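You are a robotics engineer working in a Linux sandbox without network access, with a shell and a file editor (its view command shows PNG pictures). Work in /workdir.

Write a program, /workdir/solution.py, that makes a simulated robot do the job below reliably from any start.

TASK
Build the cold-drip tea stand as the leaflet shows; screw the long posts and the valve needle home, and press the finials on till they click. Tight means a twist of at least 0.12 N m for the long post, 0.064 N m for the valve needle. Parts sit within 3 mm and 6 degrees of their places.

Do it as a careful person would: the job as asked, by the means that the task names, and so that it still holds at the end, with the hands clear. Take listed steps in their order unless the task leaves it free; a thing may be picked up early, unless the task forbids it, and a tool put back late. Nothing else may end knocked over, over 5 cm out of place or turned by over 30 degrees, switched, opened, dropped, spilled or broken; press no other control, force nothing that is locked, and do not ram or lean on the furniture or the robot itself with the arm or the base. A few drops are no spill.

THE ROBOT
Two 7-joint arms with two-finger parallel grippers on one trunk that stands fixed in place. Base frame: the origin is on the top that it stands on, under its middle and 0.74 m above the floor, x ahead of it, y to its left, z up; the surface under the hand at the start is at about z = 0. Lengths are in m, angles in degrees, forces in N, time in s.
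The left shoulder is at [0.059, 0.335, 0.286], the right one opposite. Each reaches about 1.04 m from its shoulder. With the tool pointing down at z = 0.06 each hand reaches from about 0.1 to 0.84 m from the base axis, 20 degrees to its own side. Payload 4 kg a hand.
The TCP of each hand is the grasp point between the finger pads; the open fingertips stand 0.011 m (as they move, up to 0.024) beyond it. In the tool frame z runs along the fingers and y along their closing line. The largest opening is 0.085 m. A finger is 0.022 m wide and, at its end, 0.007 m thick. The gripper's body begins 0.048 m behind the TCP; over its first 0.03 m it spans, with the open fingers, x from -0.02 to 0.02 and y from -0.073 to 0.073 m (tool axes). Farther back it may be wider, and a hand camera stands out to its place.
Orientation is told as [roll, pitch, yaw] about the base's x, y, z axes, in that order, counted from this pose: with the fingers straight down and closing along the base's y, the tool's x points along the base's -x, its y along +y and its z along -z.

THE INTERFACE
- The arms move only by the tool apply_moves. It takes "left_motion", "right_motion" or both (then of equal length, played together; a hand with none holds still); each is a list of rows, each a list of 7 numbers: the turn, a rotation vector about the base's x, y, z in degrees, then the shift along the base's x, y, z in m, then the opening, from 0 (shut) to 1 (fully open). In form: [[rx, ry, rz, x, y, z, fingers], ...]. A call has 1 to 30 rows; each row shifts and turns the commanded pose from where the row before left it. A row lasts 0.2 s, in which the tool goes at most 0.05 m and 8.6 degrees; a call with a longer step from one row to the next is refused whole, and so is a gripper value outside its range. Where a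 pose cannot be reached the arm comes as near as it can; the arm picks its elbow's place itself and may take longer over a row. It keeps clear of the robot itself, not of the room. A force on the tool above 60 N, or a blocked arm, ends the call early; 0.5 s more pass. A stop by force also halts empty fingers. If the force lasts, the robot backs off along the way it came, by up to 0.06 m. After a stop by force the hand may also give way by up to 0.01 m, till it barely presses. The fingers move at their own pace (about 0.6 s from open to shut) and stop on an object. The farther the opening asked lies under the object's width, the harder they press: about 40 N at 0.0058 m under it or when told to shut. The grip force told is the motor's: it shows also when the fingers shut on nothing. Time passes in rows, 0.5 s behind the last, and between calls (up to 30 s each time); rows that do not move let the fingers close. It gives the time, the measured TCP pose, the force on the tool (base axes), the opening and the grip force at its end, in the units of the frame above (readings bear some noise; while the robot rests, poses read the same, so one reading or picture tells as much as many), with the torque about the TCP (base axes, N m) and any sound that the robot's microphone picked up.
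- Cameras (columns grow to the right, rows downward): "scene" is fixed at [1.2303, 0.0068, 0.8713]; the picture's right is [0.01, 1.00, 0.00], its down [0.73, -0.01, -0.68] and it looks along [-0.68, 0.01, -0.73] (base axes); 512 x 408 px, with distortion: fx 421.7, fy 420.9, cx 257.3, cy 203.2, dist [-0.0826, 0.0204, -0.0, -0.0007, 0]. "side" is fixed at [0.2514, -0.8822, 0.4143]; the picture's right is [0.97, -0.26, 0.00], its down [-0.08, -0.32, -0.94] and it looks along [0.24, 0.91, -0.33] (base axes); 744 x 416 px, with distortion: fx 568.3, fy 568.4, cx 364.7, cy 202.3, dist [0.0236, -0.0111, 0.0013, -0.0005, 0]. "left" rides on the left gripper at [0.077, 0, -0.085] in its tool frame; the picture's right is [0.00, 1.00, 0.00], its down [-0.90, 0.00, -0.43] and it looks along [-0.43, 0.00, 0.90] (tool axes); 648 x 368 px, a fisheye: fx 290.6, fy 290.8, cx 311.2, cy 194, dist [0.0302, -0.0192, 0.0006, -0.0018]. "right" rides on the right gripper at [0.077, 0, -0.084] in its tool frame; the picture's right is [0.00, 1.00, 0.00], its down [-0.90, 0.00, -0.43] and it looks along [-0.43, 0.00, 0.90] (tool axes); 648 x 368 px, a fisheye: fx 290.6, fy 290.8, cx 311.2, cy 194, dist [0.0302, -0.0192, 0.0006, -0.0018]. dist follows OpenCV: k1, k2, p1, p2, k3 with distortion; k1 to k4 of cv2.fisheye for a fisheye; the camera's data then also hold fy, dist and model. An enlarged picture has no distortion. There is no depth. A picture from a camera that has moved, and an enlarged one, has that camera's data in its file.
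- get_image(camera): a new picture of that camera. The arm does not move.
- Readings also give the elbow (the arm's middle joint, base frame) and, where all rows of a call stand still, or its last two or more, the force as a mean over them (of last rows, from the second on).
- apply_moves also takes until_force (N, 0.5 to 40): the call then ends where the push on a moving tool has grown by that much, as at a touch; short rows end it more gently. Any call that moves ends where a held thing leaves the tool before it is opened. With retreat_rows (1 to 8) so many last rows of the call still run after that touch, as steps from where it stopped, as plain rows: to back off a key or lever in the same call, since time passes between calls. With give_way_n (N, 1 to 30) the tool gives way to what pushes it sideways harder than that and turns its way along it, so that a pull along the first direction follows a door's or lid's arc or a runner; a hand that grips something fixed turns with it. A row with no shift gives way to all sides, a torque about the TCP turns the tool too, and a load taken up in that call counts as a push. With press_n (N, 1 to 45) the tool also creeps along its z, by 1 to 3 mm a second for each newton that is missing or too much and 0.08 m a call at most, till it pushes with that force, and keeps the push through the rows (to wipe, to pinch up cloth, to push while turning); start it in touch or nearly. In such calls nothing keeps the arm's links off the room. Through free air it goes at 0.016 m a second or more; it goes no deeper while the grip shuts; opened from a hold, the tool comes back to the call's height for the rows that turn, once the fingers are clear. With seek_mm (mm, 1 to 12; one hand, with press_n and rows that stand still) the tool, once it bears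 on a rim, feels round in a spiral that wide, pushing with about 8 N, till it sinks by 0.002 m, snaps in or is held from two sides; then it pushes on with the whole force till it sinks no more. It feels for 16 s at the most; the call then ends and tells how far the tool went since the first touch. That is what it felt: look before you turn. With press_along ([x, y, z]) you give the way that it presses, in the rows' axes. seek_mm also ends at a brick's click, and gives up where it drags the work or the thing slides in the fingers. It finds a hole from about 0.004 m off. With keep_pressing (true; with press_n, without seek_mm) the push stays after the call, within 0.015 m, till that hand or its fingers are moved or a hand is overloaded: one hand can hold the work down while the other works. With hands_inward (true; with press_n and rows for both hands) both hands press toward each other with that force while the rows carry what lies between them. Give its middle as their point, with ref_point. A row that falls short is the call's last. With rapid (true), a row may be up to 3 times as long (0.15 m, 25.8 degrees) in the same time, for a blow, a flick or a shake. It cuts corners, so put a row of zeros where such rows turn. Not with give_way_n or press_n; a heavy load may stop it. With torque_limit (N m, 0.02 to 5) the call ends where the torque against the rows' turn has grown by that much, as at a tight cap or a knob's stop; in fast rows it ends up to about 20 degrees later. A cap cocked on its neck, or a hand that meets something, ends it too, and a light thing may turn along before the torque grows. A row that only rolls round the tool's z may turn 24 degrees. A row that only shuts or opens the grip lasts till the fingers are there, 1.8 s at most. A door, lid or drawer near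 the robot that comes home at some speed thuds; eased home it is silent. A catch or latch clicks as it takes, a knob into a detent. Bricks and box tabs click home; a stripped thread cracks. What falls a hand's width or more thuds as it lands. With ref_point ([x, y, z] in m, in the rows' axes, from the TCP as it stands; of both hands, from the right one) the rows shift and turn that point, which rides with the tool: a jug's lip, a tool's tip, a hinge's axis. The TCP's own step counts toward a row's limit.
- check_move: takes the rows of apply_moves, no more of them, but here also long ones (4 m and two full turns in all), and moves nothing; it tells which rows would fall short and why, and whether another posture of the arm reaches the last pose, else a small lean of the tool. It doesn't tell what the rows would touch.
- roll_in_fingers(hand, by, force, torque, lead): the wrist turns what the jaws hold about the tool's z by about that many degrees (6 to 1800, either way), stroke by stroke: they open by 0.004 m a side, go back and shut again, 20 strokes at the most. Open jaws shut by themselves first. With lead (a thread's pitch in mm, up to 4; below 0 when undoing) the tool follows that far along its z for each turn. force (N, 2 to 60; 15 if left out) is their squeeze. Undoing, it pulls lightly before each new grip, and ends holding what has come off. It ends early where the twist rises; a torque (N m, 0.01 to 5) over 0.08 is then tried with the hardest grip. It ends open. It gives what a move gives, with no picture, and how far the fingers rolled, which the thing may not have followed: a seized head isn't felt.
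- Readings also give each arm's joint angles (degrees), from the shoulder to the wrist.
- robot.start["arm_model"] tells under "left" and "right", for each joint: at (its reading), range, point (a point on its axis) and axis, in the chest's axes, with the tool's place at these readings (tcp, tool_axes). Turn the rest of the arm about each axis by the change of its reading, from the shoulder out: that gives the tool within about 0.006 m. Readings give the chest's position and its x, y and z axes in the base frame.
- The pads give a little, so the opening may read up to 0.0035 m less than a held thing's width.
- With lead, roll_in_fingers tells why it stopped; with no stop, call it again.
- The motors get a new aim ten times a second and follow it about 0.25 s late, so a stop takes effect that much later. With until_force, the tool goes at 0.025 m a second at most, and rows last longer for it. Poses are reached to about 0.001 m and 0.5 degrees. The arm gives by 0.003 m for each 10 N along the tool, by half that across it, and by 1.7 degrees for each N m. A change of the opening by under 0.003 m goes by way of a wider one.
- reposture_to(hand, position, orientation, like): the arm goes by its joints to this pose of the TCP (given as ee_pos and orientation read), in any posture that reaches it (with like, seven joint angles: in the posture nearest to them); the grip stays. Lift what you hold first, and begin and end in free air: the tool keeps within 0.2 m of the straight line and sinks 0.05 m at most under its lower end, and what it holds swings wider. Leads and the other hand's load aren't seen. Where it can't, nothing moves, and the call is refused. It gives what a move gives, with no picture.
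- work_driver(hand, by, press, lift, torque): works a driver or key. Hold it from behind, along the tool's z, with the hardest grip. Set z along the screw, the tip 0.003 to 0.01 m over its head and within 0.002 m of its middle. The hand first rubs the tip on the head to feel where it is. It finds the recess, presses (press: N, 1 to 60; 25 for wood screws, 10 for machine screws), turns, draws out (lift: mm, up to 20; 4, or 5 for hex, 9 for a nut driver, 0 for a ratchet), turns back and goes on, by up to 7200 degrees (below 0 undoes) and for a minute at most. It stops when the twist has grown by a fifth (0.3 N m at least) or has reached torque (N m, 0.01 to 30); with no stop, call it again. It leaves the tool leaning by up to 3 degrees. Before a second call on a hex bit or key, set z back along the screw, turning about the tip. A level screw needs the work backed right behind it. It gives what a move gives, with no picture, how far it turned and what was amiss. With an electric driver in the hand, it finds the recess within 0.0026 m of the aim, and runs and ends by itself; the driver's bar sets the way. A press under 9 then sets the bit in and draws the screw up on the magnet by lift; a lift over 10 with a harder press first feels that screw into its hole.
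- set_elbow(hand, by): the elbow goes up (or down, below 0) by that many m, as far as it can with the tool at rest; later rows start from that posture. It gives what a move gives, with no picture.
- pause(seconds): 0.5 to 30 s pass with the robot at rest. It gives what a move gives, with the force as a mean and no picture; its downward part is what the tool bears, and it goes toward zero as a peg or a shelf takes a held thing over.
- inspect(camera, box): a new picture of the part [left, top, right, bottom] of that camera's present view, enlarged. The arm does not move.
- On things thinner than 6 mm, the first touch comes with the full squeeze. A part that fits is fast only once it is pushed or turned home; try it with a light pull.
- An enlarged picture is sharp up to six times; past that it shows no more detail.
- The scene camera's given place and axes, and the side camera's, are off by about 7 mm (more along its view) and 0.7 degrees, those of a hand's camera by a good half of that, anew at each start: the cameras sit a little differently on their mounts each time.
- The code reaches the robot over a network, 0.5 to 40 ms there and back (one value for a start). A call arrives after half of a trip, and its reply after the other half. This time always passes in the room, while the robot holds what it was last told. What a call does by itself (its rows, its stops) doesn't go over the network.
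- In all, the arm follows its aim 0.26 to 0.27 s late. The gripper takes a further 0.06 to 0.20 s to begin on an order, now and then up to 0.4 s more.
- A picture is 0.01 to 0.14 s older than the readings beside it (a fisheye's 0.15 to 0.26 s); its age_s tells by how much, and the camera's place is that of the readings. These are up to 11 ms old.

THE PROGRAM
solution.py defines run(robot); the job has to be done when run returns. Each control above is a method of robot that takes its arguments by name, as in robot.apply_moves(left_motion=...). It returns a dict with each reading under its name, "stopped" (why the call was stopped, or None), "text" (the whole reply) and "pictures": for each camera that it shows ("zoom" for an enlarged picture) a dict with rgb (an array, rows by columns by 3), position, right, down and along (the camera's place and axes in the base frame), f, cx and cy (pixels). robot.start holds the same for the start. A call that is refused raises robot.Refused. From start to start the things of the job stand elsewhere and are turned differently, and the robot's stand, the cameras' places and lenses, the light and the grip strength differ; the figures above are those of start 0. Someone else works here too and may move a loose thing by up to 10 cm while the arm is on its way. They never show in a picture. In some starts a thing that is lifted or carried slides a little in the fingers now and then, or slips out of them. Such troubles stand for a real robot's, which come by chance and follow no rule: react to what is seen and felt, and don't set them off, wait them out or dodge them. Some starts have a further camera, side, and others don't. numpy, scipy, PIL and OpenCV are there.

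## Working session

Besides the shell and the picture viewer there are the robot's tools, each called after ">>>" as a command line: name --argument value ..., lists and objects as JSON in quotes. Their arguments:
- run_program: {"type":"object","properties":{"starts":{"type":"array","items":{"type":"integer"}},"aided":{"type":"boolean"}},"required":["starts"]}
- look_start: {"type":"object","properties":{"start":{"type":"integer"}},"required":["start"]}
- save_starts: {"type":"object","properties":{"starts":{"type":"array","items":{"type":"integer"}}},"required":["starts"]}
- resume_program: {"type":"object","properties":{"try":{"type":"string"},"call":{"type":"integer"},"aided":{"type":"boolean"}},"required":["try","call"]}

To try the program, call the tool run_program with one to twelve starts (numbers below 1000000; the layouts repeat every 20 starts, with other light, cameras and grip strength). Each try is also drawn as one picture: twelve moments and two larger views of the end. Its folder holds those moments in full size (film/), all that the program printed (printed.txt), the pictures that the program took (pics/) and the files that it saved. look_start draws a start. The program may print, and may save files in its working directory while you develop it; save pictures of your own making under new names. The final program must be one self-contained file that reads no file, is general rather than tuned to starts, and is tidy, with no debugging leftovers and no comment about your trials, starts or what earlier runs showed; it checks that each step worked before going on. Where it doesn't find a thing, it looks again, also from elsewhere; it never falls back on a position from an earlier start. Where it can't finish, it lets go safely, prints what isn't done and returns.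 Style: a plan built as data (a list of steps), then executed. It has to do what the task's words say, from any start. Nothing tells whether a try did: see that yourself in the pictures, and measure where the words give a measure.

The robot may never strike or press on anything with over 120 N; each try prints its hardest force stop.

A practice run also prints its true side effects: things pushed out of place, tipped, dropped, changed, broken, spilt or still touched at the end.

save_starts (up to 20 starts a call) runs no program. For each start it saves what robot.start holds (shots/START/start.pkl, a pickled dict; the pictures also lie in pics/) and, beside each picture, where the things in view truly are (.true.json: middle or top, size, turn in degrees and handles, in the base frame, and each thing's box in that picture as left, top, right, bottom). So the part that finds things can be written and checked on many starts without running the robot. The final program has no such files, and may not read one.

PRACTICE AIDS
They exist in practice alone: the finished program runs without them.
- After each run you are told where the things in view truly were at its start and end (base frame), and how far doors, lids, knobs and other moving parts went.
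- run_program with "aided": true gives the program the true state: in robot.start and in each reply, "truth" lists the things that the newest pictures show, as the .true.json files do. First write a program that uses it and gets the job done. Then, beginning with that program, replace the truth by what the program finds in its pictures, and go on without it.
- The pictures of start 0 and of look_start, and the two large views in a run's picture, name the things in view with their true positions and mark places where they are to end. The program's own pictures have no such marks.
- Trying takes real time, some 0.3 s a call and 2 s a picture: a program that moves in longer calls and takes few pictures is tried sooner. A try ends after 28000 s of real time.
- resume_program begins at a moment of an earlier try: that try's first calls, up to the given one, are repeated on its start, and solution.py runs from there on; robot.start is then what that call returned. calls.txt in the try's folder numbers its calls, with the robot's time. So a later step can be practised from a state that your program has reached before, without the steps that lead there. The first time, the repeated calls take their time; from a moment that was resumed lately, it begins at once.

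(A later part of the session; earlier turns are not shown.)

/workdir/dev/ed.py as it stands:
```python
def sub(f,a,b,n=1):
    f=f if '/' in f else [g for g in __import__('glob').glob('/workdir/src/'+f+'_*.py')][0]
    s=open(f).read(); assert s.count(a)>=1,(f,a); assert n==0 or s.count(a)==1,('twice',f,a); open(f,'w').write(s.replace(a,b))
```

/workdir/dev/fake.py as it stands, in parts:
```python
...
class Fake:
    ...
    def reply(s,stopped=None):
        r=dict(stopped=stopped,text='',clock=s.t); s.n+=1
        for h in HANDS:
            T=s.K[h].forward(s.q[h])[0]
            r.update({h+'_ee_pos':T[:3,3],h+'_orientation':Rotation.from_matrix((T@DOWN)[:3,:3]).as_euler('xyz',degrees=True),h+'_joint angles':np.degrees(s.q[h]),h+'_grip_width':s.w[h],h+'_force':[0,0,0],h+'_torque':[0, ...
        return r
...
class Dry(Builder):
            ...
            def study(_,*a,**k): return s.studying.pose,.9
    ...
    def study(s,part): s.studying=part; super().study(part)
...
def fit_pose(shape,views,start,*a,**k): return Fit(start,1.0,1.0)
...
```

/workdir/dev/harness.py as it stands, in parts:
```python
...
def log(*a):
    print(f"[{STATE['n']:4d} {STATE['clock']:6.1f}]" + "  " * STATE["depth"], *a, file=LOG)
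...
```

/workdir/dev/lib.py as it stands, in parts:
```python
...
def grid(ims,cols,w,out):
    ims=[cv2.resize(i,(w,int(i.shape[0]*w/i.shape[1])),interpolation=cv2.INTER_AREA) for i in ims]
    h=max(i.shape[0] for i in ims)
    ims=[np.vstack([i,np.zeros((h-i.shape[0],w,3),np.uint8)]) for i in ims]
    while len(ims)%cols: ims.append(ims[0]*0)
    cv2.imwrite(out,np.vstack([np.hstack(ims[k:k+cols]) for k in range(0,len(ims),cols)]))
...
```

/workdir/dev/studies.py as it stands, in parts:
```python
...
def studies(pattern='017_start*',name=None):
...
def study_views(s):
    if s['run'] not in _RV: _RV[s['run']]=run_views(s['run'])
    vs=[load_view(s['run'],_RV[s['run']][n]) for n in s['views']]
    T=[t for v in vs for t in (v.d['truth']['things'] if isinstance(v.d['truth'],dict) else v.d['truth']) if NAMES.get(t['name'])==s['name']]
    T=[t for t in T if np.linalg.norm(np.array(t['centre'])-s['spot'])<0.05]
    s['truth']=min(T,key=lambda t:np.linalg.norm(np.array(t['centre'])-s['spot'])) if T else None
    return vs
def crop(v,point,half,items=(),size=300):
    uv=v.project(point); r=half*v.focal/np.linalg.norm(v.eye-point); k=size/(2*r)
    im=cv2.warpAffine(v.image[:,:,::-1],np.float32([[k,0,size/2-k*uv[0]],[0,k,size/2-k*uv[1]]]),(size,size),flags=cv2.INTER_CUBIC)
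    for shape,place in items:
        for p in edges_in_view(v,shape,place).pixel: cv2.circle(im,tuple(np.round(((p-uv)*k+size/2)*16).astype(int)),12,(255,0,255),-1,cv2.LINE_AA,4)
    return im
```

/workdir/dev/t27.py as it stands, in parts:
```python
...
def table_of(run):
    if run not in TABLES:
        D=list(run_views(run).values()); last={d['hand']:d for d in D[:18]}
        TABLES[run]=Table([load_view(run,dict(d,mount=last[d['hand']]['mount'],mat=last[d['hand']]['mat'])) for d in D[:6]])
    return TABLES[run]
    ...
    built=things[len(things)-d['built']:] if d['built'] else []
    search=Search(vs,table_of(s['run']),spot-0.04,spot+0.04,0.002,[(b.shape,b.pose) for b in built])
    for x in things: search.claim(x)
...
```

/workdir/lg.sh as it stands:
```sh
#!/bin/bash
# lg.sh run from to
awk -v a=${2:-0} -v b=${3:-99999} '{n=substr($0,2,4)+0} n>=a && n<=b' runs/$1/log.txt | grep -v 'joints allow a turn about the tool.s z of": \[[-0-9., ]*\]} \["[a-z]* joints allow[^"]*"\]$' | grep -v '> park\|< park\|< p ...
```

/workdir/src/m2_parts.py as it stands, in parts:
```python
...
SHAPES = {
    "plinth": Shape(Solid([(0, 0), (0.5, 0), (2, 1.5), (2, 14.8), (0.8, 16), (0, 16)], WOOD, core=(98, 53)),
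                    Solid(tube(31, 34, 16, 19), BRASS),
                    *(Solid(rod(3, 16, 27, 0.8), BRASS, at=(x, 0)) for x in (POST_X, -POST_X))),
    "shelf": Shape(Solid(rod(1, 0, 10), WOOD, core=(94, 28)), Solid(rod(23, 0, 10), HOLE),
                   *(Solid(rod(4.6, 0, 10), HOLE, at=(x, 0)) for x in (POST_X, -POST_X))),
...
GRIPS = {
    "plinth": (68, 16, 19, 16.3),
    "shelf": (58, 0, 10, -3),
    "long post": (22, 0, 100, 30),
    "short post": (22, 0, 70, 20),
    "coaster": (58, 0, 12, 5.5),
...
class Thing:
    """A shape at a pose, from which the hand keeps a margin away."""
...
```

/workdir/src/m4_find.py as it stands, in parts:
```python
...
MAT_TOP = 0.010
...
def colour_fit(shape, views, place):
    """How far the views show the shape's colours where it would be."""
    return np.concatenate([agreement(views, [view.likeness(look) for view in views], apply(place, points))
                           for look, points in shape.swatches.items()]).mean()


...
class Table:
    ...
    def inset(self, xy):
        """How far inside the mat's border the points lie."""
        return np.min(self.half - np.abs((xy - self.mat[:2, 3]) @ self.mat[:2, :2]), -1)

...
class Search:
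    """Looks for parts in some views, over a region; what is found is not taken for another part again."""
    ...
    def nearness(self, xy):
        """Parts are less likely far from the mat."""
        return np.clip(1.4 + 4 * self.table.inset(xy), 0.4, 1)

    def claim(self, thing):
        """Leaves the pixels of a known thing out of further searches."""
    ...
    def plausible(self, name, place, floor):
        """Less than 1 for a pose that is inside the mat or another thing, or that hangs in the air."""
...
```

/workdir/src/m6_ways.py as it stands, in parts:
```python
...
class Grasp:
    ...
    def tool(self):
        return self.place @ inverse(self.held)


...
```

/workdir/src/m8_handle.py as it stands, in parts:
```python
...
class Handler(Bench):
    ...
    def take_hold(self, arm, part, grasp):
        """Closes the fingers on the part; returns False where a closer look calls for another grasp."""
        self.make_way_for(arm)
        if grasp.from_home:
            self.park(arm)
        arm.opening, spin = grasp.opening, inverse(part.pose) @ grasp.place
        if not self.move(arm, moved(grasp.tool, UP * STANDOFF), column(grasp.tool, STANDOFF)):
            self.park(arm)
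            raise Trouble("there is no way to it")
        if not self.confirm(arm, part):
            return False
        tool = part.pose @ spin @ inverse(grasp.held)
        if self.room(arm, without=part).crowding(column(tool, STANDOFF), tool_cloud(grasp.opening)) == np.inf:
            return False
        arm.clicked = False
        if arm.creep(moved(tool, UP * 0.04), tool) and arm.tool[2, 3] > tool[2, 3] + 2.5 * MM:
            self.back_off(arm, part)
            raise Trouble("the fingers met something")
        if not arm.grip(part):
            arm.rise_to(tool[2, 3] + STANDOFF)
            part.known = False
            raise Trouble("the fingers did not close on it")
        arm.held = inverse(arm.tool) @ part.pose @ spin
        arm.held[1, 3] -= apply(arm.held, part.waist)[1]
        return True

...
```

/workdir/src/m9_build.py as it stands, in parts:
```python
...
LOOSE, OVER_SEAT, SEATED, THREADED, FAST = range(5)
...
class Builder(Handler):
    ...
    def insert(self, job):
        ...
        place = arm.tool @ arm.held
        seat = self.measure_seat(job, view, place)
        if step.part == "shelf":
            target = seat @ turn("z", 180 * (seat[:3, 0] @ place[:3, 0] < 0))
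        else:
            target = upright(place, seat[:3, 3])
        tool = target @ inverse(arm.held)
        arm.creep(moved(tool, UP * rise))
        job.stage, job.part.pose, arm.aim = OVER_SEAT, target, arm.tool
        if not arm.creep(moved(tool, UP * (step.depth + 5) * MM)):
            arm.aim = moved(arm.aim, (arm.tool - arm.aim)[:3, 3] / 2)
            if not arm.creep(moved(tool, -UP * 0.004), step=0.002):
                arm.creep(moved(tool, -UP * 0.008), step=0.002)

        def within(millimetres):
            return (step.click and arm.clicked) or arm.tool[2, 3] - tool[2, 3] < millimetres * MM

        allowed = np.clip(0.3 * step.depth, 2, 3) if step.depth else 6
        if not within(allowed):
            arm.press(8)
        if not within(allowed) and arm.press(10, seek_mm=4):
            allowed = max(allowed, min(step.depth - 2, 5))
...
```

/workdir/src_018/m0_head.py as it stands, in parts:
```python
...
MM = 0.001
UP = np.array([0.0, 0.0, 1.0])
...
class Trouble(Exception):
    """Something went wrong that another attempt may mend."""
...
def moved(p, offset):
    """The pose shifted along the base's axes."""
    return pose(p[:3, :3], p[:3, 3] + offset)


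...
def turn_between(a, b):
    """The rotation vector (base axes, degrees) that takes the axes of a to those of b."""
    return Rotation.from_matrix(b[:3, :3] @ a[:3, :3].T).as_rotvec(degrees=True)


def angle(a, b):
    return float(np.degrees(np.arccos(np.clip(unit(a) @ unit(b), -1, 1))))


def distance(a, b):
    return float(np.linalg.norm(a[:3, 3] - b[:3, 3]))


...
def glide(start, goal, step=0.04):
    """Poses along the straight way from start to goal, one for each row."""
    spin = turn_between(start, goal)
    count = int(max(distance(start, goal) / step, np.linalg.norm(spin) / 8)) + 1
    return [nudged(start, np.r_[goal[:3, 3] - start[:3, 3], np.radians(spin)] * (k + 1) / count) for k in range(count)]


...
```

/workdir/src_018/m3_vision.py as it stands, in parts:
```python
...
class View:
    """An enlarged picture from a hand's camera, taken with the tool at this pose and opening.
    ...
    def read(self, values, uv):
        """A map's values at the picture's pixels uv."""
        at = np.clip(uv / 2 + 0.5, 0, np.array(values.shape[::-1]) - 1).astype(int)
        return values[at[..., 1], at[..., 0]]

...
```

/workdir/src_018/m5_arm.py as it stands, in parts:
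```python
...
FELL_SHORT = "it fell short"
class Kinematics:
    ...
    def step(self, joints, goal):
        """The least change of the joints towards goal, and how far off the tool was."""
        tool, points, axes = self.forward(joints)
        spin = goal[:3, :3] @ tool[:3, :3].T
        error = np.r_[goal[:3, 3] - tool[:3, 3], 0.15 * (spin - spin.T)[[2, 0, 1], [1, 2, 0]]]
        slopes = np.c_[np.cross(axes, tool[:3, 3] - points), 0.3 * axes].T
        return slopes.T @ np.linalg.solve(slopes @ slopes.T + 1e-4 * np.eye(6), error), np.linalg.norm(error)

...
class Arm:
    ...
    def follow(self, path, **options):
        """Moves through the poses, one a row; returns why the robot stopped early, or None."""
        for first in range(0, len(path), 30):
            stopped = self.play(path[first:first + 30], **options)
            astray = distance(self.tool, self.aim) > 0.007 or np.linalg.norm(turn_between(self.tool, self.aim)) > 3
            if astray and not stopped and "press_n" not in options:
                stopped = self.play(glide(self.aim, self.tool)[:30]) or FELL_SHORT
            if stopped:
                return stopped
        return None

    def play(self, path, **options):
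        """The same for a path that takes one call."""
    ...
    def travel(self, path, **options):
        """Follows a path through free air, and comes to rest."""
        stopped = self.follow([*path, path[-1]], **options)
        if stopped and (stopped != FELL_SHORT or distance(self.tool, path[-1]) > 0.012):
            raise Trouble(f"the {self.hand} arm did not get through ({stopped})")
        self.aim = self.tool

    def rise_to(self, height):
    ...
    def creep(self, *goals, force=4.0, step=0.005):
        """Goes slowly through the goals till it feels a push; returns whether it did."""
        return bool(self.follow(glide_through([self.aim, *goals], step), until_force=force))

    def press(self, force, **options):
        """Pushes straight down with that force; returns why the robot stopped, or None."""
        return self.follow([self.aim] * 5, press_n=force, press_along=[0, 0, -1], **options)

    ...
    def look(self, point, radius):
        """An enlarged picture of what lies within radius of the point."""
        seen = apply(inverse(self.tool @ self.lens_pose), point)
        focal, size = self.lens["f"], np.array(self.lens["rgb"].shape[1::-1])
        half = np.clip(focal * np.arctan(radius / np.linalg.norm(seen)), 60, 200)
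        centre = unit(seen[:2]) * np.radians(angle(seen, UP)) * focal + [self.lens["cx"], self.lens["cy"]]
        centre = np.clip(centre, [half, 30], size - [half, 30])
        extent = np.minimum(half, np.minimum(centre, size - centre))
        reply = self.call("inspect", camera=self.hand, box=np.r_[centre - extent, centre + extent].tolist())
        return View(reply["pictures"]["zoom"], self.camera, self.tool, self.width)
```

```bash
cd /workdir && W=200 ./lg.sh 018_start135 255 320 | grep -v "^.\{14,26\}fit \|   s[0-9]" | head -90
```

```text
[ 255 518.4] apply R n3 d[-14.4 64.5 3.9] -> [424.1 66.9 209.7] [ 0. 0.2 102.4] w69.6 g0 F[-1. 0.4 0.2] Tz-0.03 
[ 256 518.4] look right [434. 30. 136.] r110 dist170 f402
[ 256 518.4] fit measure_stand q0.93 d [-0.2 -0.1 -0.1] rot [ 0. -0. -0.1]
[ 256 518.4] fit measure_seat q0.90 d [-0. 0.1 0. ] rot [-0. -0. 0.]
[ 256 518.4] fit measure_seat q0.80 d [-0. -0. -0.] rot [ 0. -0. -0.]
[ 256 518.4] < measure_seat job(st2 m0 t0) view256 (433.8,30.4,126.0 h105.3) = (433.8,30.4,126.0 h105.1)
[ 256 518.4] truth stand shelf [ 0.1 -0.5 0. ] yaw 105.0 tilt 0 z [0.126, 0.136]
[ 256 518.4] < carry_out = True
[ 256 518.4] > carry_out dripper@0,102
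[ 256 518.4] > fetch job(st0 m0 t0)
[ 256 518.4] < choose_grasp [dripper(348.7,427.2,-0.0 h0.1)s0.68] list7 list24 0.046 = [left,dripper(348.7,427.2,-0.0 h0.1)s0.68,Grasp(t-10 o72 held(8.7,0.0,50.7 z=(-0.174,0.000,-0.985) h180.0))]
[ 256 518.4] > pick left dripper(348.7,427.2,-0.0 h0.1)s0.68 Grasp(t-10 o72 held(8.7,0.0,50.7 z=(-0.174,0.000,-0.985) h180.0))
[ 258 522.9] apply R n15 d[ 47.8 -521.8 182. ] -> [ 474.4 -455.7 395.5] [ -0.2 -0.2 163. ] w69.6 g0 F[-0.4 -0.2 1. ] Tz0.00 
[ 260 525.7] apply L n11 d[-122.8 -25.3 -275. ] -> [350.7 429.7 116.7] [ 0.1 -9.8 -160.7] w71.9 g0 F[ 0.3 -0.1 0.2] Tz0.02 
[ 261 525.7] look left [349. 427. 25.] r57 dist184 f1022
[ 261 525.7] fit confirm q0.94 d [0. 0.3 0.2] rot [-0. 0. 0.]
[ 261 525.7] < confirm left dripper(348.7,427.2,-0.0 h0.1)s0.68 = True
[ 261 525.7] truth green dripper [ 1.3 0.5 -0.2] yaw -124.0 tilt 0 z [0.0, 0.05]
[ 262 529.1] apply L n14 d[ -3.8 -3.2 -65.1] {'until_force': 4.0} -> [345.5 423.9 50.8] [ 0.1 -9.8 -160.7] w71.9 g0 F[-0.4 -0.8 0. ] Tz0.02 
[ 263 531.0] apply L n2 d[0. 0. 0.] -> [345.4 424.2 51.2] [ -0.3 -10. -160.6] w53.5 g24 F[ 0.3 -0.9 0.1] Tz0.01 
[ 264 533.1] apply L n8 d[ 0. 0. 65.] -> [346.6 425.8 116.4] [ -0.1 -10.2 -160.7] w53.5 g24 F[ 0.3 -0.7 -0.2] Tz0.02 
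[ 264 533.1] > insert job(st0 m0 t0)
[ 266 537.6] apply L n19 d[ 46.5 -406.5 92.6] -> [393.7 15.2 208.2] [ -0.2 -9.9 -164.8] w53.5 g24 F[-0.2 0.3 -0.8] Tz-0.01 
[ 267 537.6] look left [434. 30. 160.] r110 dist125 f323
[ 267 537.6] fit trial q0.94 d [-0.2 0.2 0.5] rot [ 0. 0.3 -0. ]
[ 267 537.6] held (10.6,-0.3,49.4 z=(-0.169,-0.004,-0.986) h179.9)
[ 267 537.6] truth green dripper [ 1.5 -0.2 -0.7] yaw -129.0 tilt 0 z [0.157, 0.207]
[ 267 537.6] < hover left list24 0.046 = [(433.6,30.3,112.0 h-164.9),view267]
[ 267 537.6] fit measure_stand q0.77 d [-0.8 -1.3 0. ] rot [-0. 0. -0.2]
[ 267 537.6] fit measure_seat q0.83 d [-0.1 0. 0. ] rot [-0. -0. -0.1]
[ 267 537.6] < measure_seat job(st0 m1 t0) view267 (395.5,16.2,157.7 z=(0.003,0.001,1.000) h-164.8) = (433.1,28.3,112.0 h104.9)
[ 268 540.0] apply L n8 d[37.4 12.1 0.3] {'until_force': 4.0} -> [430.8 30.6 208.9] [ -0.3 -9.9 -164.7] w53.5 g24 F[-0.6 0.4 -0.2] Tz-0.02 
[ 269 541.3] apply L n4 d[ 0.3 -3.3 -17.4] {'until_force': 4.0} -> [430.6 27.7 191.7] [ -0.1 -9.3 -164.8] w53.5 g24 F[-0.5 -0.7 -0.3] Tz0.02 
[ 270 545.5] apply L n17 d[ 0.3 -0.2 -33.1] {'until_force': 4.0} -> [430.5 26.7 163.4] [ -0.2 -9.3 -164.8] w53.5 g24 F[0.1 0. 0.5] Tz-0.01 STOP  17 (left hand)
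[ 270 545.5] < insert = None
[ 271 546.4] apply L n2 d[-0.6 -0.6 -0.2] -> [430.5 26.7 163.3] [ -0.2 -9.3 -164.7] w65.2 g0 F[0.8 0.6 0.7] Tz-0.01 
[ 272 548.5] apply L n8 d[ 0. 0. 68.7] -> [430.5 27.1 232.8] [ -0.1 -9.3 -164.7] w65.2 g0 F[ 0.7 -1.3 -0.2] Tz0.00 
[ 274 549.7] apply L n3 d[-36.3 -8.6 4.2] -> [395.6 20.1 236.7] [ 0. 0.3 -164.7] w65.2 g0 F[ 0.1 -0.7 0.6] Tz0.01 
[ 275 549.7] look left [433. 29. 162.] r110 dist162 f407
[ 275 549.7] fit measure_stand q0.81 d [-0.2 -0.2 -0. ] rot [ 0. -0. -0.2]
[ 275 549.7] fit measure_seat q0.85 d [-0. 0.3 0. ] rot [-0. -0. -0.1]
[ 275 549.7] < measure_seat job(st2 m0 t0) view275 (432.8,29.0,112.0 h104.9) = (432.9,28.3,112.0 h104.7)
[ 275 549.7] truth stand shelf [ 2.6 2.1 -6. ] yaw 105.0 tilt 0 z [0.126, 0.136]
[ 275 549.7] truth green dripper [2.6 1.1 0. ] yaw -129.0 tilt 0 z [0.112, 0.162]
[ 275 549.7] < carry_out = True cpu1.4
[ 275 549.7] > carry_out strainer@0,116
[ 275 549.7] > fetch job(st0 m0 t0)
[ 275 549.7] < choose_grasp [strainer(651.1,165.6,10.0 h0.0)s0.59] list7 list24 0.050 = [left,strainer(651.1,165.6,10.0 h0.0)s0.59,Grasp(t0 o70 held(0.0,0.0,59.6 z=(0.000,0.000,-1.000) h180.0))]
[ 275 549.7] > pick left strainer(651.1,165.6,10.0 h0.0)s0.59 Grasp(t0 o70 held(0.0,0.0,59.6 z=(0.000,0.000,-1.000) h180.0))
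[ 277 553.4] apply L n11 d[ 255.5 145.5 -102.1] -> [648.7 169. 131.6] [ 0. 0. -166.9] w70.6 g0 F[ 0.1 0.3 -0.3] Tz0.01 
[ 278 553.4] look left [651. 166. 32.] r54 dist196 f1157
[ 278 553.4] fit confirm q0.97 d [-0.1 -0.4 -0. ] rot [-0. -0. 0.]
[ 278 553.4] < confirm left strainer(651.1,165.6,10.0 h0.0)s0.59 = True
[ 278 553.4] truth leaf strainer [ 2. -0.2 0.7] yaw 170.0 tilt 0 z [0.01, 0.055]
[ 279 556.8] apply L n14 d[ 1.3 -2.8 -62.1] {'until_force': 4.0} -> [651.1 160.1 71.1] [ 0. 0. -167.4] w70.6 g0 F[-1.1 -0.4 0. ] Tz-0.02 
[ 280 558.4] apply L n2 d[0. 0. 0.] -> [652.4 157.5 78.8] [ 0.3 0.2 -167.4] w0.2 g14 F[-0.4 -2.2 7.7] Tz0.02 
[ 281 559.4] apply L n1 d[ 2.4 -8.7 9.3] -> [654. 153. 79.5] [ 0.1 -0.1 -167.7] w0.2 g17 F[-0.1 0.4 0.3] Tz0.00 STOP  1 (left hand): the held thing left the tool; the commanded pose is now the measure
[ 282 560.9] apply L n2 d[0. 0. 0.] -> [654. 153. 79.5] [ 0.1 -0.1 -167.7] w70.1 g0 F[-0.6 -0.1 -0.4] Tz0.01 
[ 283 562.9] apply L n7 d[ 0. 0. 55.] -> [654.3 153.5 135.5] [ 0.1 -0.1 -167.7] w70.1 g0 F[-0.5 -0.2 -0.3] Tz0.01 
[ 283 562.9] SAY strainer: the fingers did not close on it
[ 283 562.9] > fetch job(st0 m0 t0)
[ 283 562.9] > study strainer(650.0,166.2,10.0 h0.0)s0.59
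[ 285 564.0] apply L n3 d[-43.4 4.2 11.8] -> [610.1 156.6 146.7] [ 0.1 -0.1 -167.7] w70.1 g0 F[-0.6 0.5 -0.6] Tz0.01 
[ 286 564.0] look left [650. 166. 32.] r74 dist200 f776
[ 288 566.7] apply L n10 d[ 34.6 -30.1 0.6] -> [645.3 127.2 146.7] [ -0.2 0.1 -97.4] w70.1 g0 F[-0.7 0.4 0. ] Tz0.04 
[ 289 566.7] look left [650. 166. 32.] r74 dist200 f782
[ 291 568.7] apply L n7 d[29. 7.2 0.6] -> [674.3 134.5 147.2] [ -0.1 0. -52.8] w70.1 g0 F[ 0.1 -0.7 0. ] Tz0.02 
[ 292 568.7] look left [650. 166. 32.] r74 dist201 f781
[ 292 568.7] < study = None
[ 292 568.7] found strainer(650.0,169.1,10.0 h0.0)s0.81 tilt0
[ 292 568.7] truth leaf strainer [ 1. -0.1 0.7] yaw 169.0 tilt 0 z [0.01, 0.055]
[ 292 568.7] < choose_grasp [strainer(650.0,169.1,10.0 h0.0)s0.81] list7 list24 0.050 = [left,strainer(650.0,169.1,10.0 h0.0)s0.81,Grasp(t0 o70 held(0.0,0.0,59.6 z=(0.000,0.000,-1.000) h180.0))]
[ 292 568.7] > pick left strainer(650.0,169.1,10.0 h0.0)s0.81 Grasp(t0 o70 held(0.0,0.0,59.6 z=(0.000,0.000,-1.000) h180.0))
[ 294 571.3] apply L n5 d[-24.3 34.6 -12.6] -> [649.2 168.3 135.9] [ -0.1 0. -79.4] w70.1 g0 F[ 0. 0.3 -1. ] Tz0.05 
[ 295 571.3] look left [650. 169. 32.] r54 dist201 f1183
[ 295 571.3] fit confirm q0.93 d [ 0.1 0.4 -0. ] rot [-0. -0. 0.]
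[ 295 571.3] < confirm left strainer(650.0,169.1,10.0 h0.0)s0.81 = True
[ 295 571.3] truth leaf strainer [ 0.9 -0.5 0.7] yaw 169.0 tilt 0 z [0.01, 0.055]
[ 296 574.8] apply L n14 d[ 0.9 1.2 -66.4] {'until_force': 4.0} -> [649.9 171.4 68.6] [ 0.2 0. -79.3] w70.1 g0 F[ 0. -0.4 0.2] Tz0.01 
[ 297 576.7] apply L n2 d[0. 0. 0.] -> [649.8 171.4 69. ] [ 0.1 0. -79.3] w52.1 g24 F[-0.3 0.7 -0.5] Tz-0.02 
[ 298 578.8] apply L n8 d[ 0. 0. 65.] -> [649. 171. 134.2] [ 0.2 0. -79.3] w52.1 g24 F[0. 0.3 0. ] Tz-0.04 
[ 298 578.8] > insert job(st0 m0 t0)
[ 300 582.5] apply L n15 d[-226.4 -178.9 100.8] -> [425.4 -9.5 233.8] [ 0.2 -0.3 -105.1] w52.1 g24 F[-0.1 -0.1 -0.2] Tz-0.03 
[ 301 582.5] look left [433. 29. 173.] r110 dist147 f368
[ 301 582.5] fit trial q0.83 d [-0.8 -0.9 0.5] rot [-0.2 0.1 -0. ]
[ 301 582.5] held (-3.1,-1.2,58.5 z=(0.004,0.003,-1.000) h180.0)
[ 301 582.5] truth leaf strainer [ 1.4 0.3 -0.7] yaw 144.0 tilt 0 z [0.175, 0.22]
[ 301 582.5] < hover left list24 0.050 = [(432.6,28.8,126.0 h-105.3),view301]
[ 301 582.5] fit measure_stand q0.81 d [0.3 0.4 0. ] rot [-0. 0. 0.1]
[ 301 582.5] fit measure_seat q0.83 d [0.7 0.1 0. ] rot [0. 0. 0.]
```

```bash
cd /workdir && cat > dev/t37.py <<'E'
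import sys,re,numpy as np
np.set_printoptions(precision=1,suppress=True)
run,hand,a,b=sys.argv[1],sys.argv[2],int(sys.argv[3]),int(sys.argv[4]); cmd=None
for l in open(f'/workdir/runs/{run}/log.txt'):
    m=re.match(r'\[ *(\d+) +[\d.]+\] +(apply|repos) (\w) n(\d+) d\[(.*?)\] (.*?)-> \[(.*?)\] \[(.*?)\]',l)
    if not m or m[3]!=hand: continue
    d=np.array(m[5].split(),float); p=np.array(m[7].split(),float); k=int(m[1])
    cmd=p if cmd is None else cmd+d
    if a<=k<=b: print(k,f'n{m[4]:2}',f'|d|{np.linalg.norm(d):4.0f}','G' if 'until' in l else 'P' if 'press' in l else ' ','e',p-cmd,'at',p.round(),'yaw',m[8].split()[2],l[l.index('STOP'):].strip()[:200] if 'STOP' in l else '')
    if 'STOP' in l or 'press_n' in l or m[2]=='repos': cmd=p
E
python3 dev/t37.py 018_start135 L 0 120 | cut -c1-130; python3 dev/t37.py 018_start135 L 255 345 | cut -c1-130
```

```text
1 n6  |d|  41   e [0. 0. 0.] at [452.  87. 370.] yaw -0.1 
7 n27 |d| 306   e [-0.5 -0.9 -1.3] at [160. 179. 359.] yaw 180. 
10 n8  |d| 261   e [-0.1  0.6  0.2] at [420. 182. 362.] yaw -180. 
13 n6  |d| 173   e [-1.4 -0.2  2. ] at [589. 200. 340.] yaw -179.6 
16 n9  |d| 284   e [ 1.2 -1.7  0.5] at [475. 453. 390.] yaw -162.9 
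17 n1  |d|   0   e [-1.9  0.4  1.6] at [472. 455. 391.] yaw -162.9 
30 n13 |d| 397   e [ 0.4  0.4 -1.7] at [426.  66. 323.] yaw 106.9 
33 n13 |d| 122   e [ 1.8 -2.   0.9] at [401.  14. 218.] yaw -163.1 
36 n10 |d|  44   e [0.8 1.1 0. ] at [431.  -9. 234.] yaw -98. 
39 n14 |d| 491   e [-2.  -2.4 -1.5] at [469. 451. 390.] yaw -162.8 
72 n17 |d| 549   e [-0.6  0.8 -1.4] at [430.  -7.  95.] yaw -98.1 
75 n10 |d|  42   e [ 1.8 -1.1  0.6] at [399.  16.  97.] yaw -163.2 
78 n13 |d|  57   e [ 0.6 -1.6 -1.3] at [422.  67.  93.] yaw 107. 
81 n14 |d| 307   e [ 0.7 -0.7  0.6] at [ 384. -228.  168.] yaw 104.5 
83 n15 |d|  67 G e [ 1.8 -0.5  1.1] at [ 385. -230.  102.] yaw 104.5 
84 n2  |d|   0   e [ 1.9 -0.5  1.2] at [ 385. -230.  102.] yaw 104.5 
85 n8  |d|  65   e [ 2.  -0.8  1.4] at [ 385. -230.  167.] yaw 104.5 
87 n18 |d| 370   e [-2.7 -2.9  1.3] at [399. 137. 147.] yaw 104.8 
89 n9  |d|  40 G e [ 0.6 -2.6 -0.1] at [419. 101. 145.] yaw 104.8 
90 n3  |d|  12 G e [ 0.5 -1.6 -0.3] at [415. 102. 134.] yaw 104.9 
91 n8  |d|  16 G e [ 0.3 -1.1  4.2] at [415. 102. 122.] yaw 104.9 STOP stopped in row 8 (left hand): the force on the tool changed
92 n2  |d|   1   e [ 0.2 -0.9 -0.1] at [415. 102. 122.] yaw 104.9 
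93 n7  |d|   1   e [-1.2 -1.   0.5] at [412. 102. 123.] yaw -132.3 
94 n2  |d|   0   e [ 0.5 -2.6  1.1] at [414. 101. 123.] yaw -132.4 
95 n30 |d|   0 P e [ 2.1 -1.3 -0.1] at [416. 102. 122.] yaw 19.9 
96 n2  |d|   5   e [-3.3  0.2 -5.6] at [416. 102. 120.] yaw 19.9 
97 n12 |d|   3   e [-4.1  0.7 -5.9] at [413. 103. 122.] yaw -107.2 
98 n2  |d|   0   e [-2.4  0.3 -5.6] at [415. 102. 122.] yaw -107.2 
99 n30 |d|   0 P e [-3.6 -1.5 -6.3] at [414. 101. 121.] yaw 44.4 
100 n2  |d|   4   e [-0.3  2.2 -5.7] at [414. 101. 119.] yaw 44.4 
101 n11 |d|   3   e [-0.5  2.9 -5.9] at [414. 103. 122.] yaw -97.9 
102 n2  |d|   0   e [ 0.7  3.  -5.6] at [415. 103. 122.] yaw -97.9 
103 n30 |d|   0 P e [-0.6  0.3 -6.7] at [414. 100. 121.] yaw 53.8 
104 n2  |d|   4   e [ 0.7  1.9 -5.1] at [414. 100. 119.] yaw 53.7 
105 n11 |d|   4   e [-0.2  2.1 -5.6] at [413. 103. 122.] yaw -86.6 
106 n2  |d|   0   e [ 1.   2.4 -4. ] at [414. 103. 123.] yaw -86.6 
107 n30 |d|   0 P e [ 0.7  0.3 -4.9] at [414. 101. 122.] yaw 65.7 
108 n2  |d|   4   e [-0.3  2.4 -4.7] at [414. 101. 121.] yaw 65.7 
109 n11 |d|   2   e [-1.5  1.  -5.6] at [413. 101. 121.] yaw -84.7 
110 n2  |d|   0   e [-0.1  1.3 -5.3] at [414. 101. 122.] yaw -84.6 
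111 n30 |d|   0 P e [ 0.2  1.9 -6.1] at [414. 102. 121.] yaw 67.6 
112 n2  |d|   4   e [-1.1 -0.4 -4.7] at [415. 102. 119.] yaw 67.6 
113 n11 |d|   3   e [-0.3 -1.5 -4.6] at [415. 101. 122.] yaw -84.6 
114 n2  |d|   0   e [-0.4 -1.6 -4.3] at [415. 101. 122.] yaw -84.5 
115 n30 |d|   0 P e [-0.3 -1.6 -5.1] at [415. 101. 122.] yaw 67.7 
116 n2  |d|   3   e [-0.2  0.5 -5. ] at [414. 102. 119.] yaw 67.7 
117 n11 |d|   3   e [-0.4 -0.7 -3.9] at [414. 101. 123.] yaw -87.1 
118 n2  |d|   0   e [ 0.4 -0.6 -3.7] at [414. 101. 123.] yaw -87.1 
119 n30 |d|   0 P e [ 0.6 -0.2 -4.6] at [415. 102. 122.] yaw 88.5 STOP stopped in row 28 (left hand): the torque grew by the amoun
120 n2  |d|   0   e [ 0.   0.  -0.1] at [415. 102. 122.] yaw 88.5 
260 n11 |d| 302   e [ 2.2  3.8 -2.2] at [351. 430. 117.] yaw -160.7 
262 n14 |d|  65 G e [ 0.8  1.2 -3. ] at [346. 424.  51.] yaw -160.7 
263 n2  |d|   0   e [ 0.7  1.5 -2.6] at [345. 424.  51.] yaw -160.6 
264 n8  |d|  65   e [ 1.9  3.1 -2.4] at [347. 426. 116.] yaw -160.7 
266 n19 |d| 419   e [ 2.5 -1.  -3.2] at [394.  15. 208.] yaw -164.8 
268 n8  |d|  39 G e [ 2.2  2.3 -2.8] at [431.  31. 209.] yaw -164.7 
269 n4  |d|  18 G e [ 1.7  2.7 -2.6] at [431.  28. 192.] yaw -164.8 
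270 n17 |d|  33 G e [1.3 1.9 2.2] at [430.  27. 163.] yaw -164.8 STOP stopped in row 17 (left hand): the force on the tool changed
271 n2  |d|   1   e [0.6 0.6 0.1] at [430.  27. 163.] yaw -164.7 
272 n8  |d|  69   e [0.6 1.  0.9] at [430.  27. 233.] yaw -164.7 
274 n3  |d|  38   e [2.  2.6 0.6] at [396.  20. 237.] yaw -164.7 
277 n11 |d| 311   e [-0.4  6.  -2.4] at [649. 169. 132.] yaw -166.9 
279 n14 |d|  62 G e [ 0.7 -0.1 -0.8] at [651. 160.  71.] yaw -167.4 
280 n2  |d|   0   e [ 2.  -2.7  6.9] at [652. 158.  79.] yaw -167.4 
281 n1  |d|  13   e [ 1.2  1.5 -1.7] at [654. 153.  80.] yaw -167.7 STOP stopped in row 1 (left hand): the held thing left the too
282 n2  |d|   0   e [0. 0. 0.] at [654. 153.  80.] yaw -167.7 
283 n7  |d|  55   e [0.3 0.5 1. ] at [654. 154. 136.] yaw -167.7 
285 n3  |d|  45   e [-0.5 -0.6  0.4] at [610. 157. 147.] yaw -167.7 
288 n10 |d|  46   e [ 0.1  0.1 -0.2] at [645. 127. 147.] yaw -97.4 
291 n7  |d|  30   e [ 0.1  0.2 -0.3] at [674. 134. 147.] yaw -52.8 
294 n5  |d|  44   e [-0.7 -0.6  1. ] at [649. 168. 136.] yaw -79.4 
296 n14 |d|  66 G e [-0.9  1.3  0.1] at [650. 171.  69.] yaw -79.3 
297 n2  |d|   0   e [-1.   1.3  0.5] at [650. 171.  69.] yaw -79.3 
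298 n8  |d|  65   e [-1.8  0.9  0.7] at [649. 171. 134.] yaw -79.3 
300 n15 |d| 306   e [ 1.  -0.7 -0.5] at [425. -10. 234.] yaw -105.1 
302 n9  |d|  40 G e [-0.7  0.7  1.1] at [432.  31. 236.] yaw -105.1 
303 n3  |d|  11 G e [-0.4 -0.4  1.2] at [434.  29. 226.] yaw -105.1 
304 n23 |d|  45 G e [ 1.  -1.7  6. ] at [436.  28. 185.] yaw -105.1 STOP stopped in row 22 (left hand): the force on the tool chan
305 n2  |d|   2   e [-0.9  0.3  0.1] at [436.  27. 185.] yaw -105.1 
306 n7  |d|  55   e [-1.   0.5  0.4] at [436.  27. 241.] yaw -105.1 
308 n2  |d|  39   e [-0.2  0.4 -0.7] at [423. -10. 245.] yaw -105.1 
311 n14 |d| 390   e [ 1.2  1.7 -1.5] at [305. 334. 102.] yaw -171.6 
313 n14 |d|  64 G e [-2.1  0.8  0.6] at [300. 332.  40.] yaw -171.5 
314 n2  |d|   0   e [-2.1  0.8  0.6] at [300. 332.  40.] yaw -171.5 
315 n9  |d|  65   e [-0.7  0.8  0.4] at [301. 332. 105.] yaw -171.5 
317 n14 |d| 349   e [-2.1 -0.3  2.6] at [391.  17. 230.] yaw -165.4 
319 n9  |d|  42 G e [-0.3  0.3  0.1] at [434.  25. 225.] yaw -165.3 
320 n2  |d|   9 G e [-1.  -0.5  0.2] at [431.  24. 216.] yaw -165.3 
321 n8  |d|  15 G e [-2.2  0.3  4.3] at [431.  25. 206.] yaw -165.3 STOP stopped in row 8 (left hand): the force on the tool chang
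322 n2  |d|   1   e [ 1.4 -0.5 -0.1] at [431.  25. 205.] yaw -165.3 
323 n7  |d|  53   e [ 0.2  1.  -0.8] at [429.  26. 257.] yaw -165.3 
325 n3  |d|  37   e [ 0.7  1.9 -1.5] at [394.  19. 262.] yaw -165.2 
328 n11 |d| 299   e [ 3.7 -2.6  1.5] at [661.  72. 136.] yaw -164.8 
330 n15 |d|  68 G e [-0.   1.3 -0.1] at [654.  81.  67.] yaw -164.8 
331 n2  |d|   0   e [ 0.4  1.1 -0.1] at [654.  81.  67.] yaw -164.8 
332 n8  |d|  65   e [ 0.9  1.4 -1.6] at [655.  81. 130.] yaw -164.8 
334 n12 |d| 295   e [ 2.7 -0.3 -2.1] at [374.  89. 217.] yaw -165.2 
336 n9  |d|  40 G e [-0.3 -0.5  0.4] at [409. 101. 220.] yaw -165.2 
337 n3  |d|  13 G e [ 0.2  0.4 -0.6] at [413. 102. 206.] yaw -165.2 
338 n10 |d|  19 G e [-0.8 -0.2 11.8] at [412. 101. 200.] yaw -165.2 STOP stopped in row 6 (left hand): the force on the tool chang
339 n5  |d|   0 P e [-0.1  0.  -7.5] at [412. 101. 193.] yaw -165.2 
340 n2  |d|   3   e [ 0.8  0.4 -4.1] at [411. 101. 192.] yaw -165.2 
341 n12 |d| 102   e [-0.5 -0.2 -4.1] at [410. 101. 293.] yaw -165.2 
343 n2  |d|  37   e [-1.1 -0.7 -3.8] at [374.  91. 298.] yaw -165.3 
```

```bash
cd /workdir && cp -r src src_019 && python3 - <<'E'
exec(open('/workdir/dev/ed.py').read())
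sub('m5','''            astray = distance(self.tool, self.aim) > 0.007 or np.linalg.norm(turn_between(self.tool, self.aim)) > 3
            if astray and not stopped and "press_n" not in options:
                stopped = self.play(glide(self.aim, self.tool)[:30]) or FELL_SHORT
''','''            astray = distance(self.tool, self.aim) > 0.011 or np.linalg.norm(turn_between(self.tool, self.aim)) > 3
            if astray and not stopped and "press_n" not in options:
                stopped = self.play(glide(self.aim, self.tool)[:30]) or FELL_SHORT
                self.aim = self.tool
''')
sub('m5','''        if stopped and (stopped != FELL_SHORT or distance(self.tool, path[-1]) > 0.012):
            raise Trouble(f"the {self.hand} arm did not get through ({stopped})")
        self.aim = self.tool
''','''        if stopped == FELL_SHORT and distance(self.tool, path[-1]) < 0.07:
            stopped = self.follow(glide(self.aim, path[-1], 0.02))
        if stopped and (stopped != FELL_SHORT or distance(self.tool, path[-1]) > 0.015):
            raise Trouble(f"the {self.hand} arm did not get through ({stopped})")
''')
sub('m5','''    def press(self, force, **options):''','''    def home_in(self, first, *goals, **options):
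        """The same, making up at the first goal for most of what the tool is off its aim."""
        if self.creep(first):
            return True
        self.aim = moved(self.aim, 0.6 * (self.tool - self.aim)[:3, 3])
        return self.creep(*goals, **options)

    def press(self, force, **options):''')
sub('m5','''        return View(reply["pictures"]["zoom"], self.camera, self.tool, self.width)''',
'''        picture = dict(reply["pictures"]["zoom"], position=(self.tool @ self.lens_pose)[:3, 3])
        return View(picture, self.camera, self.tool, self.width)''')
sub('m8','''        if arm.creep(moved(tool, UP * 0.04), tool) and arm.tool[2, 3] > tool[2, 3] + 2.5 * MM:''',
'''        if arm.home_in(moved(tool, UP * 0.04), tool) and arm.tool[2, 3] > tool[2, 3] + 2.5 * MM:''')
sub('m9','''        job.stage, job.part.pose, arm.aim = OVER_SEAT, target, arm.tool
        if not arm.creep(moved(tool, UP * (step.depth + 5) * MM)):
            arm.aim = moved(arm.aim, (arm.tool - arm.aim)[:3, 3] / 2)
            if not arm.creep(moved(tool, -UP * 0.004), step=0.002):
                arm.creep(moved(tool, -UP * 0.008), step=0.002)
''','''        job.stage, job.part.pose, arm.aim = OVER_SEAT, target, arm.tool
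        if not arm.home_in(moved(tool, UP * (step.depth + 5) * MM), moved(tool, -UP * 0.004), step=0.002):
            arm.creep(moved(tool, -UP * 0.008), step=0.002)
''')
E
OMP_NUM_THREADS=1 python3 dev/t27.py 019 all 2>&1 | grep -n "BAD\|NONE"
```

```text
2:1 141 61 short post s0.43 e-1.0 T0/None 0.7s BAD
3:2 141 70 shelf s0.18 e0.7 T0/0 1.7s BAD
16:15 141 262 needle s0.62 e-1.0 T1/None 0.6s BAD
29:28 143 164 needle s0.69 e-1.0 T1/None 0.5s BAD
34:33 146 69 tank s0.16 e14.4 T0/90 1.6s BAD
35:34 146 98 tank s0.16 e10.5 T90/90 1.6s BAD
38:37 146 150 shelf s0.26 e1.6 T0/0 1.4s BAD
39:38 146 160 tank s0.20 e1.8 T91/90 1.1s BAD
44:43 146 227 shelf s0.10 e12.2 T0/0 1.3s BAD
52:51 146 305 needle s0.71 e-1.0 T1/None 0.5s BAD
53:52 148 49 long post s0.30 e42.3 T0/0 1.3s BAD
54:53 148 80 long post s0.18 e43.4 T0/0 0.8s BAD
58:57 148 161 shelf s0.27 e0.5 T0/0 1.3s BAD
64:63 148 221 needle s0.65 e-1.0 T1/None 0.6s BAD
80:79 151 199 needle s0.61 e-1.0 T2/None 0.5s BAD
83:82 153 50 finial s0.53 e10.2 T180/0 6.8s BAD
95:94 153 208 needle s0.54 e-1.0 T1/None 0.5s BAD
107:106 155 160 needle s0.65 e-1.0 T0/None 0.7s BAD
110:109 159 51 strainer s0.34 e3.7 T77/76 1.5s BAD
112:111 159 91 strainer s0.29 e1.5 T76/76 1.1s BAD
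117:116 159 184 shelf s0.21 e0.2 T0/0 1.4s BAD
124:123 159 250 needle s0.63 e-1.0 T2/None 0.6s BAD
```

```bash
cd /workdir && sed -i 's/spot-0.04,spot+0.04/spot-max(0.04,SHAPES[s["name"]].reach),spot+max(0.04,SHAPES[s["name"]].reach)/' dev/t27.py && OMP_NUM_THREADS=1 python3 dev/t27.py 019 all > /tmp/t27.txt 2>&1; grep -v needle /tmp/t27.txt | awk '{printf "%s | ", $0; if (NR%3==0) print ""}' | cut -c1-220
```

```text
0 141 51 long post s0.32 e-1.0 T59/None 1.8s  | 1 141 61 short post s0.43 e-1.0 T0/None 0.5s BAD | 2 141 70 shelf s0.57 e0.6 T0/0 1.7s  | 
3 141 101 long post s0.25 e-1.0 T90/None 1.5s  | 4 141 131 short post s0.61 e1.0 T61/61 1.3s  | 5 141 162 short post s0.84 e1.9 T0/0 0.3s  | 
6 141 171 long post s0.87 e1.0 T0/0 0.4s  | 7 141 183 finial s0.86 e0.9 T92/94 0.4s  | 8 141 192 finial s0.83 e0.3 T0/0 0.5s  | 
9 141 202 beaker s0.66 e0.6 T0/0 1.4s  | 10 141 211 coaster s0.84 e0.7 T0/0 0.2s  | 11 141 221 short post s0.70 e0.7 T61/61 1.2s  | 
12 141 233 strainer s0.75 e0.7 T0/0 1.4s  | 13 141 243 spreader s0.80 e1.2 T0/0 0.3s  | 14 141 252 dripper s0.78 e0.6 T0/0 1.4s  | 
16 141 271 tank s0.60 e1.3 T0/0 1.6s  | 17 141 281 lid s0.65 e0.9 T0/0 0.3s  | 18 143 69 short post s0.86 e1.9 T0/0 0.8s  | 
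19 143 78 long post s0.87 e1.4 T0/0 0.3s  | 20 143 88 finial s0.75 e2.1 T0/0 2.8s  | 21 143 97 beaker s0.48 e1.3 T0/0 1.3s  | 
22 143 107 finial s0.85 e2.3 T0/0 0.4s  | 23 143 116 short post s0.84 e1.7 T0/0 0.3s  | 24 143 126 strainer s0.80 e1.2 T0/0 1.2s  | 
25 143 135 spreader s0.79 e2.8 T0/0 4.9s  | 26 143 145 coaster s0.89 e1.4 T0/0 0.5s  | 27 143 154 lid s0.58 e1.9 T0/0 0.6s  | 
29 143 173 dripper s0.73 e1.2 T15/15 5.1s  | 30 143 183 tank s0.47 e0.6 T0/0 5.1s  | 31 146 50 short post s0.71 e1.5 T90/90 1.4s  | 
32 146 60 shelf s0.73 e1.1 T0/0 1.6s  | 33 146 69 tank s0.43 e1.5 T91/90 1.7s  | 34 146 98 tank s0.42 e2.9 T90/90 1.7s  | 
35 146 128 short post s0.84 e0.5 T89/90 0.3s  | 36 146 141 short post s0.66 e1.2 T90/90 1.1s  | 37 146 150 shelf s0.69 e1.5 T0/0 1.6s  | 
38 146 160 tank s0.25 e2.8 T91/90 1.2s BAD | 39 146 187 short post s0.74 e0.9 T90/90 1.3s  | 40 146 196 long post s0.83 e1.7 T0/0 0.3s  | 
41 146 208 short post s0.68 e1.9 T90/90 1.2s  | 42 146 217 finial s0.86 e1.2 T0/0 0.4s  | 43 146 227 shelf s0.65 e0.5 T0/0 0.9s  | 
44 146 236 finial s0.81 e1.0 T0/0 0.4s  | 45 146 246 beaker s0.58 e0.9 T0/0 1.3s  | 46 146 255 lid s0.85 e1.8 T27/27 0.4s  | 
47 146 267 spreader s0.90 e1.7 T0/0 0.3s  | 48 146 277 dripper s0.72 e1.7 T0/0 1.3s  | 49 146 286 strainer s0.68 e1.2 T0/0 1.1s  | 
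50 146 296 coaster s0.88 e2.4 T0/0 0.2s  | 52 148 49 long post s0.30 e42.3 T0/0 1.7s BAD | 53 148 80 long post s0.22 e42.1 T0/0 1.8s BAD | 
54 148 133 finial s0.77 e0.4 T29/30 3.7s  | 55 148 142 short post s0.85 e0.8 T0/0 0.5s  | 56 148 152 short post s0.82 e0.8 T0/0 0.3s  | 
57 148 161 shelf s0.76 e0.6 T0/0 0.9s  | 58 148 173 spreader s0.93 e1.3 T0/0 0.3s  | 59 148 183 finial s0.84 e0.8 T0/0 0.4s  | 
60 148 192 dripper s0.78 e0.8 T0/0 1.9s  | 61 148 202 strainer s0.70 e0.9 T0/0 2.8s  | 62 148 211 tank s0.57 e1.1 T0/0 1.7s  | 
64 148 230 coaster s0.80 e1.1 T0/0 0.2s  | 65 148 240 beaker s0.69 e1.7 T0/0 2.7s  | 66 148 249 lid s0.76 e1.0 T0/0 1.5s  | 
67 151 66 beaker s0.75 e1.6 T18/18 3.1s  | 68 151 76 spreader s0.83 e1.2 T34/34 0.6s  | 69 151 105 finial s0.73 e1.4 T158/158 2.9s  | 
70 151 114 finial s0.74 e0.9 T0/0 2.9s  | 71 151 124 shelf s0.74 e1.2 T0/0 0.9s  | 72 151 133 short post s0.78 e0.8 T0/0 0.7s  | 
73 151 143 short post s0.69 e1.9 T0/0 0.6s  | 74 151 152 beaker s0.71 e0.8 T18/18 2.5s  | 75 151 162 dripper s0.74 e1.3 T0/0 1.4s  | 
76 151 171 coaster s0.79 e0.5 T0/0 0.2s  | 77 151 181 tank s0.62 e1.1 T0/0 1.6s  | 78 151 190 strainer s0.76 e1.4 T0/0 1.8s  | 
80 151 209 spreader s0.82 e1.0 T34/34 1.1s  | 81 151 218 lid s0.73 e1.7 T0/0 0.6s  | 82 153 50 finial s0.53 e10.2 T180/0 6.1s BAD | 
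83 153 60 tank s0.39 e2.0 T0/0 3.4s  | 84 153 111 short post s0.82 e0.6 T0/0 0.3s  | 85 153 120 long post s0.85 e0.4 T0/0 0.3s  | 
86 153 130 finial s0.60 e0.2 T0/0 5.6s  | 87 153 139 short post s0.78 e1.0 T0/0 0.7s  | 88 153 149 finial s0.81 e0.6 T0/0 0.4s  | 
89 153 158 coaster s0.80 e1.8 T0/0 0.3s  | 90 153 170 spreader s0.85 e0.9 T25/25 0.6s  | 91 153 180 lid s0.76 e0.9 T0/0 0.3s  | 
92 153 189 tank s0.50 e1.0 T0/0 3.4s  | 93 153 199 beaker s0.73 e1.3 T0/0 2.5s  | 95 153 218 dripper s0.49 e0.9 T0/0 3.0s  | 
96 153 227 strainer s0.78 e1.7 T0/0 1.9s  | 97 155 71 finial s0.89 e1.1 T0/0 0.9s  | 98 155 82 finial s0.71 e0.8 T180/180 3.0s  | 
99 155 91 short post s0.79 e1.0 T0/0 0.5s  | 100 155 101 beaker s0.68 e0.9 T0/0 1.4s  | 101 155 110 coaster s0.72 e2.0 T18/18 0.4s  | 
102 155 122 spreader s0.89 e1.8 T0/0 0.3s  | 103 155 132 dripper s0.70 e1.1 T0/0 2.4s  | 104 155 141 lid s0.76 e1.3 T0/0 0.3s  | 
105 155 151 tank s0.56 e1.2 T0/0 1.9s  | 107 155 170 strainer s0.71 e1.8 T0/0 1.9s  | 108 155 179 short post s0.82 e1.7 T0/0 0.3s  | 
109 159 51 strainer s0.34 e3.7 T77/76 1.7s BAD | 110 159 61 finial s0.76 e0.9 T158/158 3.1s  | 111 159 91 strainer s0.29 e1.5 T76/76 1.2s BAD | 
112 159 121 strainer s0.38 e1.2 T78/76 1.1s  | 113 159 153 short post s0.84 e0.5 T90/90 0.3s  | 114 159 165 finial s0.78 e0.7 T159/158 3.0s  | 
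115 159 174 short post s0.76 e0.6 T0/0 0.7s  | 116 159 184 shelf s0.79 e0.2 T0/0 1.2s  | 117 159 193 shelf s0.75 e1.2 T0/0 1.7s  | 
118 159 203 beaker s0.66 e0.5 T0/0 2.4s  | 119 159 212 finial s0.81 e0.9 T0/0 0.4s  | 120 159 221 spreader s0.91 e1.0 T0/0 0.5s  | 
121 159 231 tank s0.61 e0.8 T0/0 1.8s  | 122 159 240 dripper s0.71 e1.2 T0/0 1.5s  | 124 159 259 lid s0.64 e1.4 T0/0 0.3s  | 
125 159 269 coaster s0.90 e0.2 T0/0 0.3s  | 
```

```bash
cd /workdir && grep -n "home_in" src/*.py && cat > dev/t38.py <<'E'
# best fit of some studies, with its parts of the score
exec(open('/workdir/dev/t27.py').read().split("S=studies")[0])
S=studies(sys.argv[1]+'_start*'); ims=[]
for k in map(int,sys.argv[2:]):
    s=S[k]; vs=study_views(s); t=s['truth']; spot=s['spot'][:2]; name=s['name']; shape=SHAPES[name]
    d=vs[-1].d; things=[Thing(n,p) for n,p in d['things'] if n in GRIPS]
    things=[x for x in things if not (x.name==s['name'] and np.linalg.norm(x.middle-s['spot'])<0.003)]
    built=things[len(things)-d['built']:] if d['built'] else []
    h=max(0.04,shape.reach)
    search=Search(vs,table_of(s['run']),spot-h,spot+h,0.002,[(b.shape,b.pose) for b in built])
    for x in things: search.claim(x)
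    place,score=search.study(name)
    q=[round(fit_pose(shape,[v],place,[2,2,1,3,3,2],spreads=(1.2,.8,.6)).quality,2) for v in vs]
    print(k,s['run'],name,f'score {score:.2f} q',q,'colour',round(colour_fit(shape,vs,place),2),'near',search.nearness(place[:2,3]).round(2),'plaus',search.plausible(name,place,MAT_TOP),'inset',search.table.inset(place[:2,3]).round(3),'T',round(angle(place[:3,2],UP)),t and (t['tilt'],t['centre'],t['foot_top_z']))
    c=np.array(t['centre']) if t else s['spot']; r=shape.reach*1.4
    ims+=[crop(v,c,r,size=270) for v in (vs*3)[:3]]+[crop(v,c,r,[(shape,place)],size=270) for v in (vs*3)[:3]]
grid(ims,6,270,'pics/sv.png')
E
OMP_NUM_THREADS=1 python3 dev/t38.py 019 33 38 109 111 82
```

```text
src/m5_arm.py:194:    def home_in(self, first, *goals, **options):
src/m8_handle.py:130:        if arm.home_in(moved(tool, UP * 0.04), tool) and arm.tool[2, 3] > tool[2, 3] + 2.5 * MM:
src/m9_build.py:246:        if not arm.home_in(moved(tool, UP * (step.depth + 5) * MM), moved(tool, -UP * 0.004), step=0.002):
33 019_start146 tank score 0.43 q [np.float64(0.61), np.float64(0.69), np.float64(0.63)] colour 0.45 near 1.0 plaus 0.7 inset -0.031 T 91 (90, [0.892, 0.266, 0.027], [-0.005, 0.06])
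38 019_start146 tank score 0.25 q [np.float64(0.44), np.float64(0.5)] colour 0.42 near 1.0 plaus 0.7 inset -0.03 T 91 (90, [0.892, 0.266, 0.027], [-0.005, 0.06])
109 019_start159 strainer score 0.34 q [np.float64(0.55), np.float64(0.53), np.float64(0.37)] colour 0.56 near 1.0 plaus 0.7 inset -0.037 T 77 (76, [0.748, 0.388, 0.022], [-0.013, 0.057])
111 019_start159 strainer score 0.29 q [np.float64(0.34), np.float64(0.64), np.float64(0.34)] colour 0.53 near 1.0 plaus 0.7 inset -0.034 T 76 (76, [0.748, 0.388, 0.022], [-0.013, 0.057])
82 019_start153 finial score 0.53 q [np.float64(0.77), np.float64(0.67), np.float64(0.38)] colour 0.72 near 1.0 plaus 0.7 inset -0.006 T 180 (0, [0.298, -0.283, 0.02], [0.01, 0.03])
```

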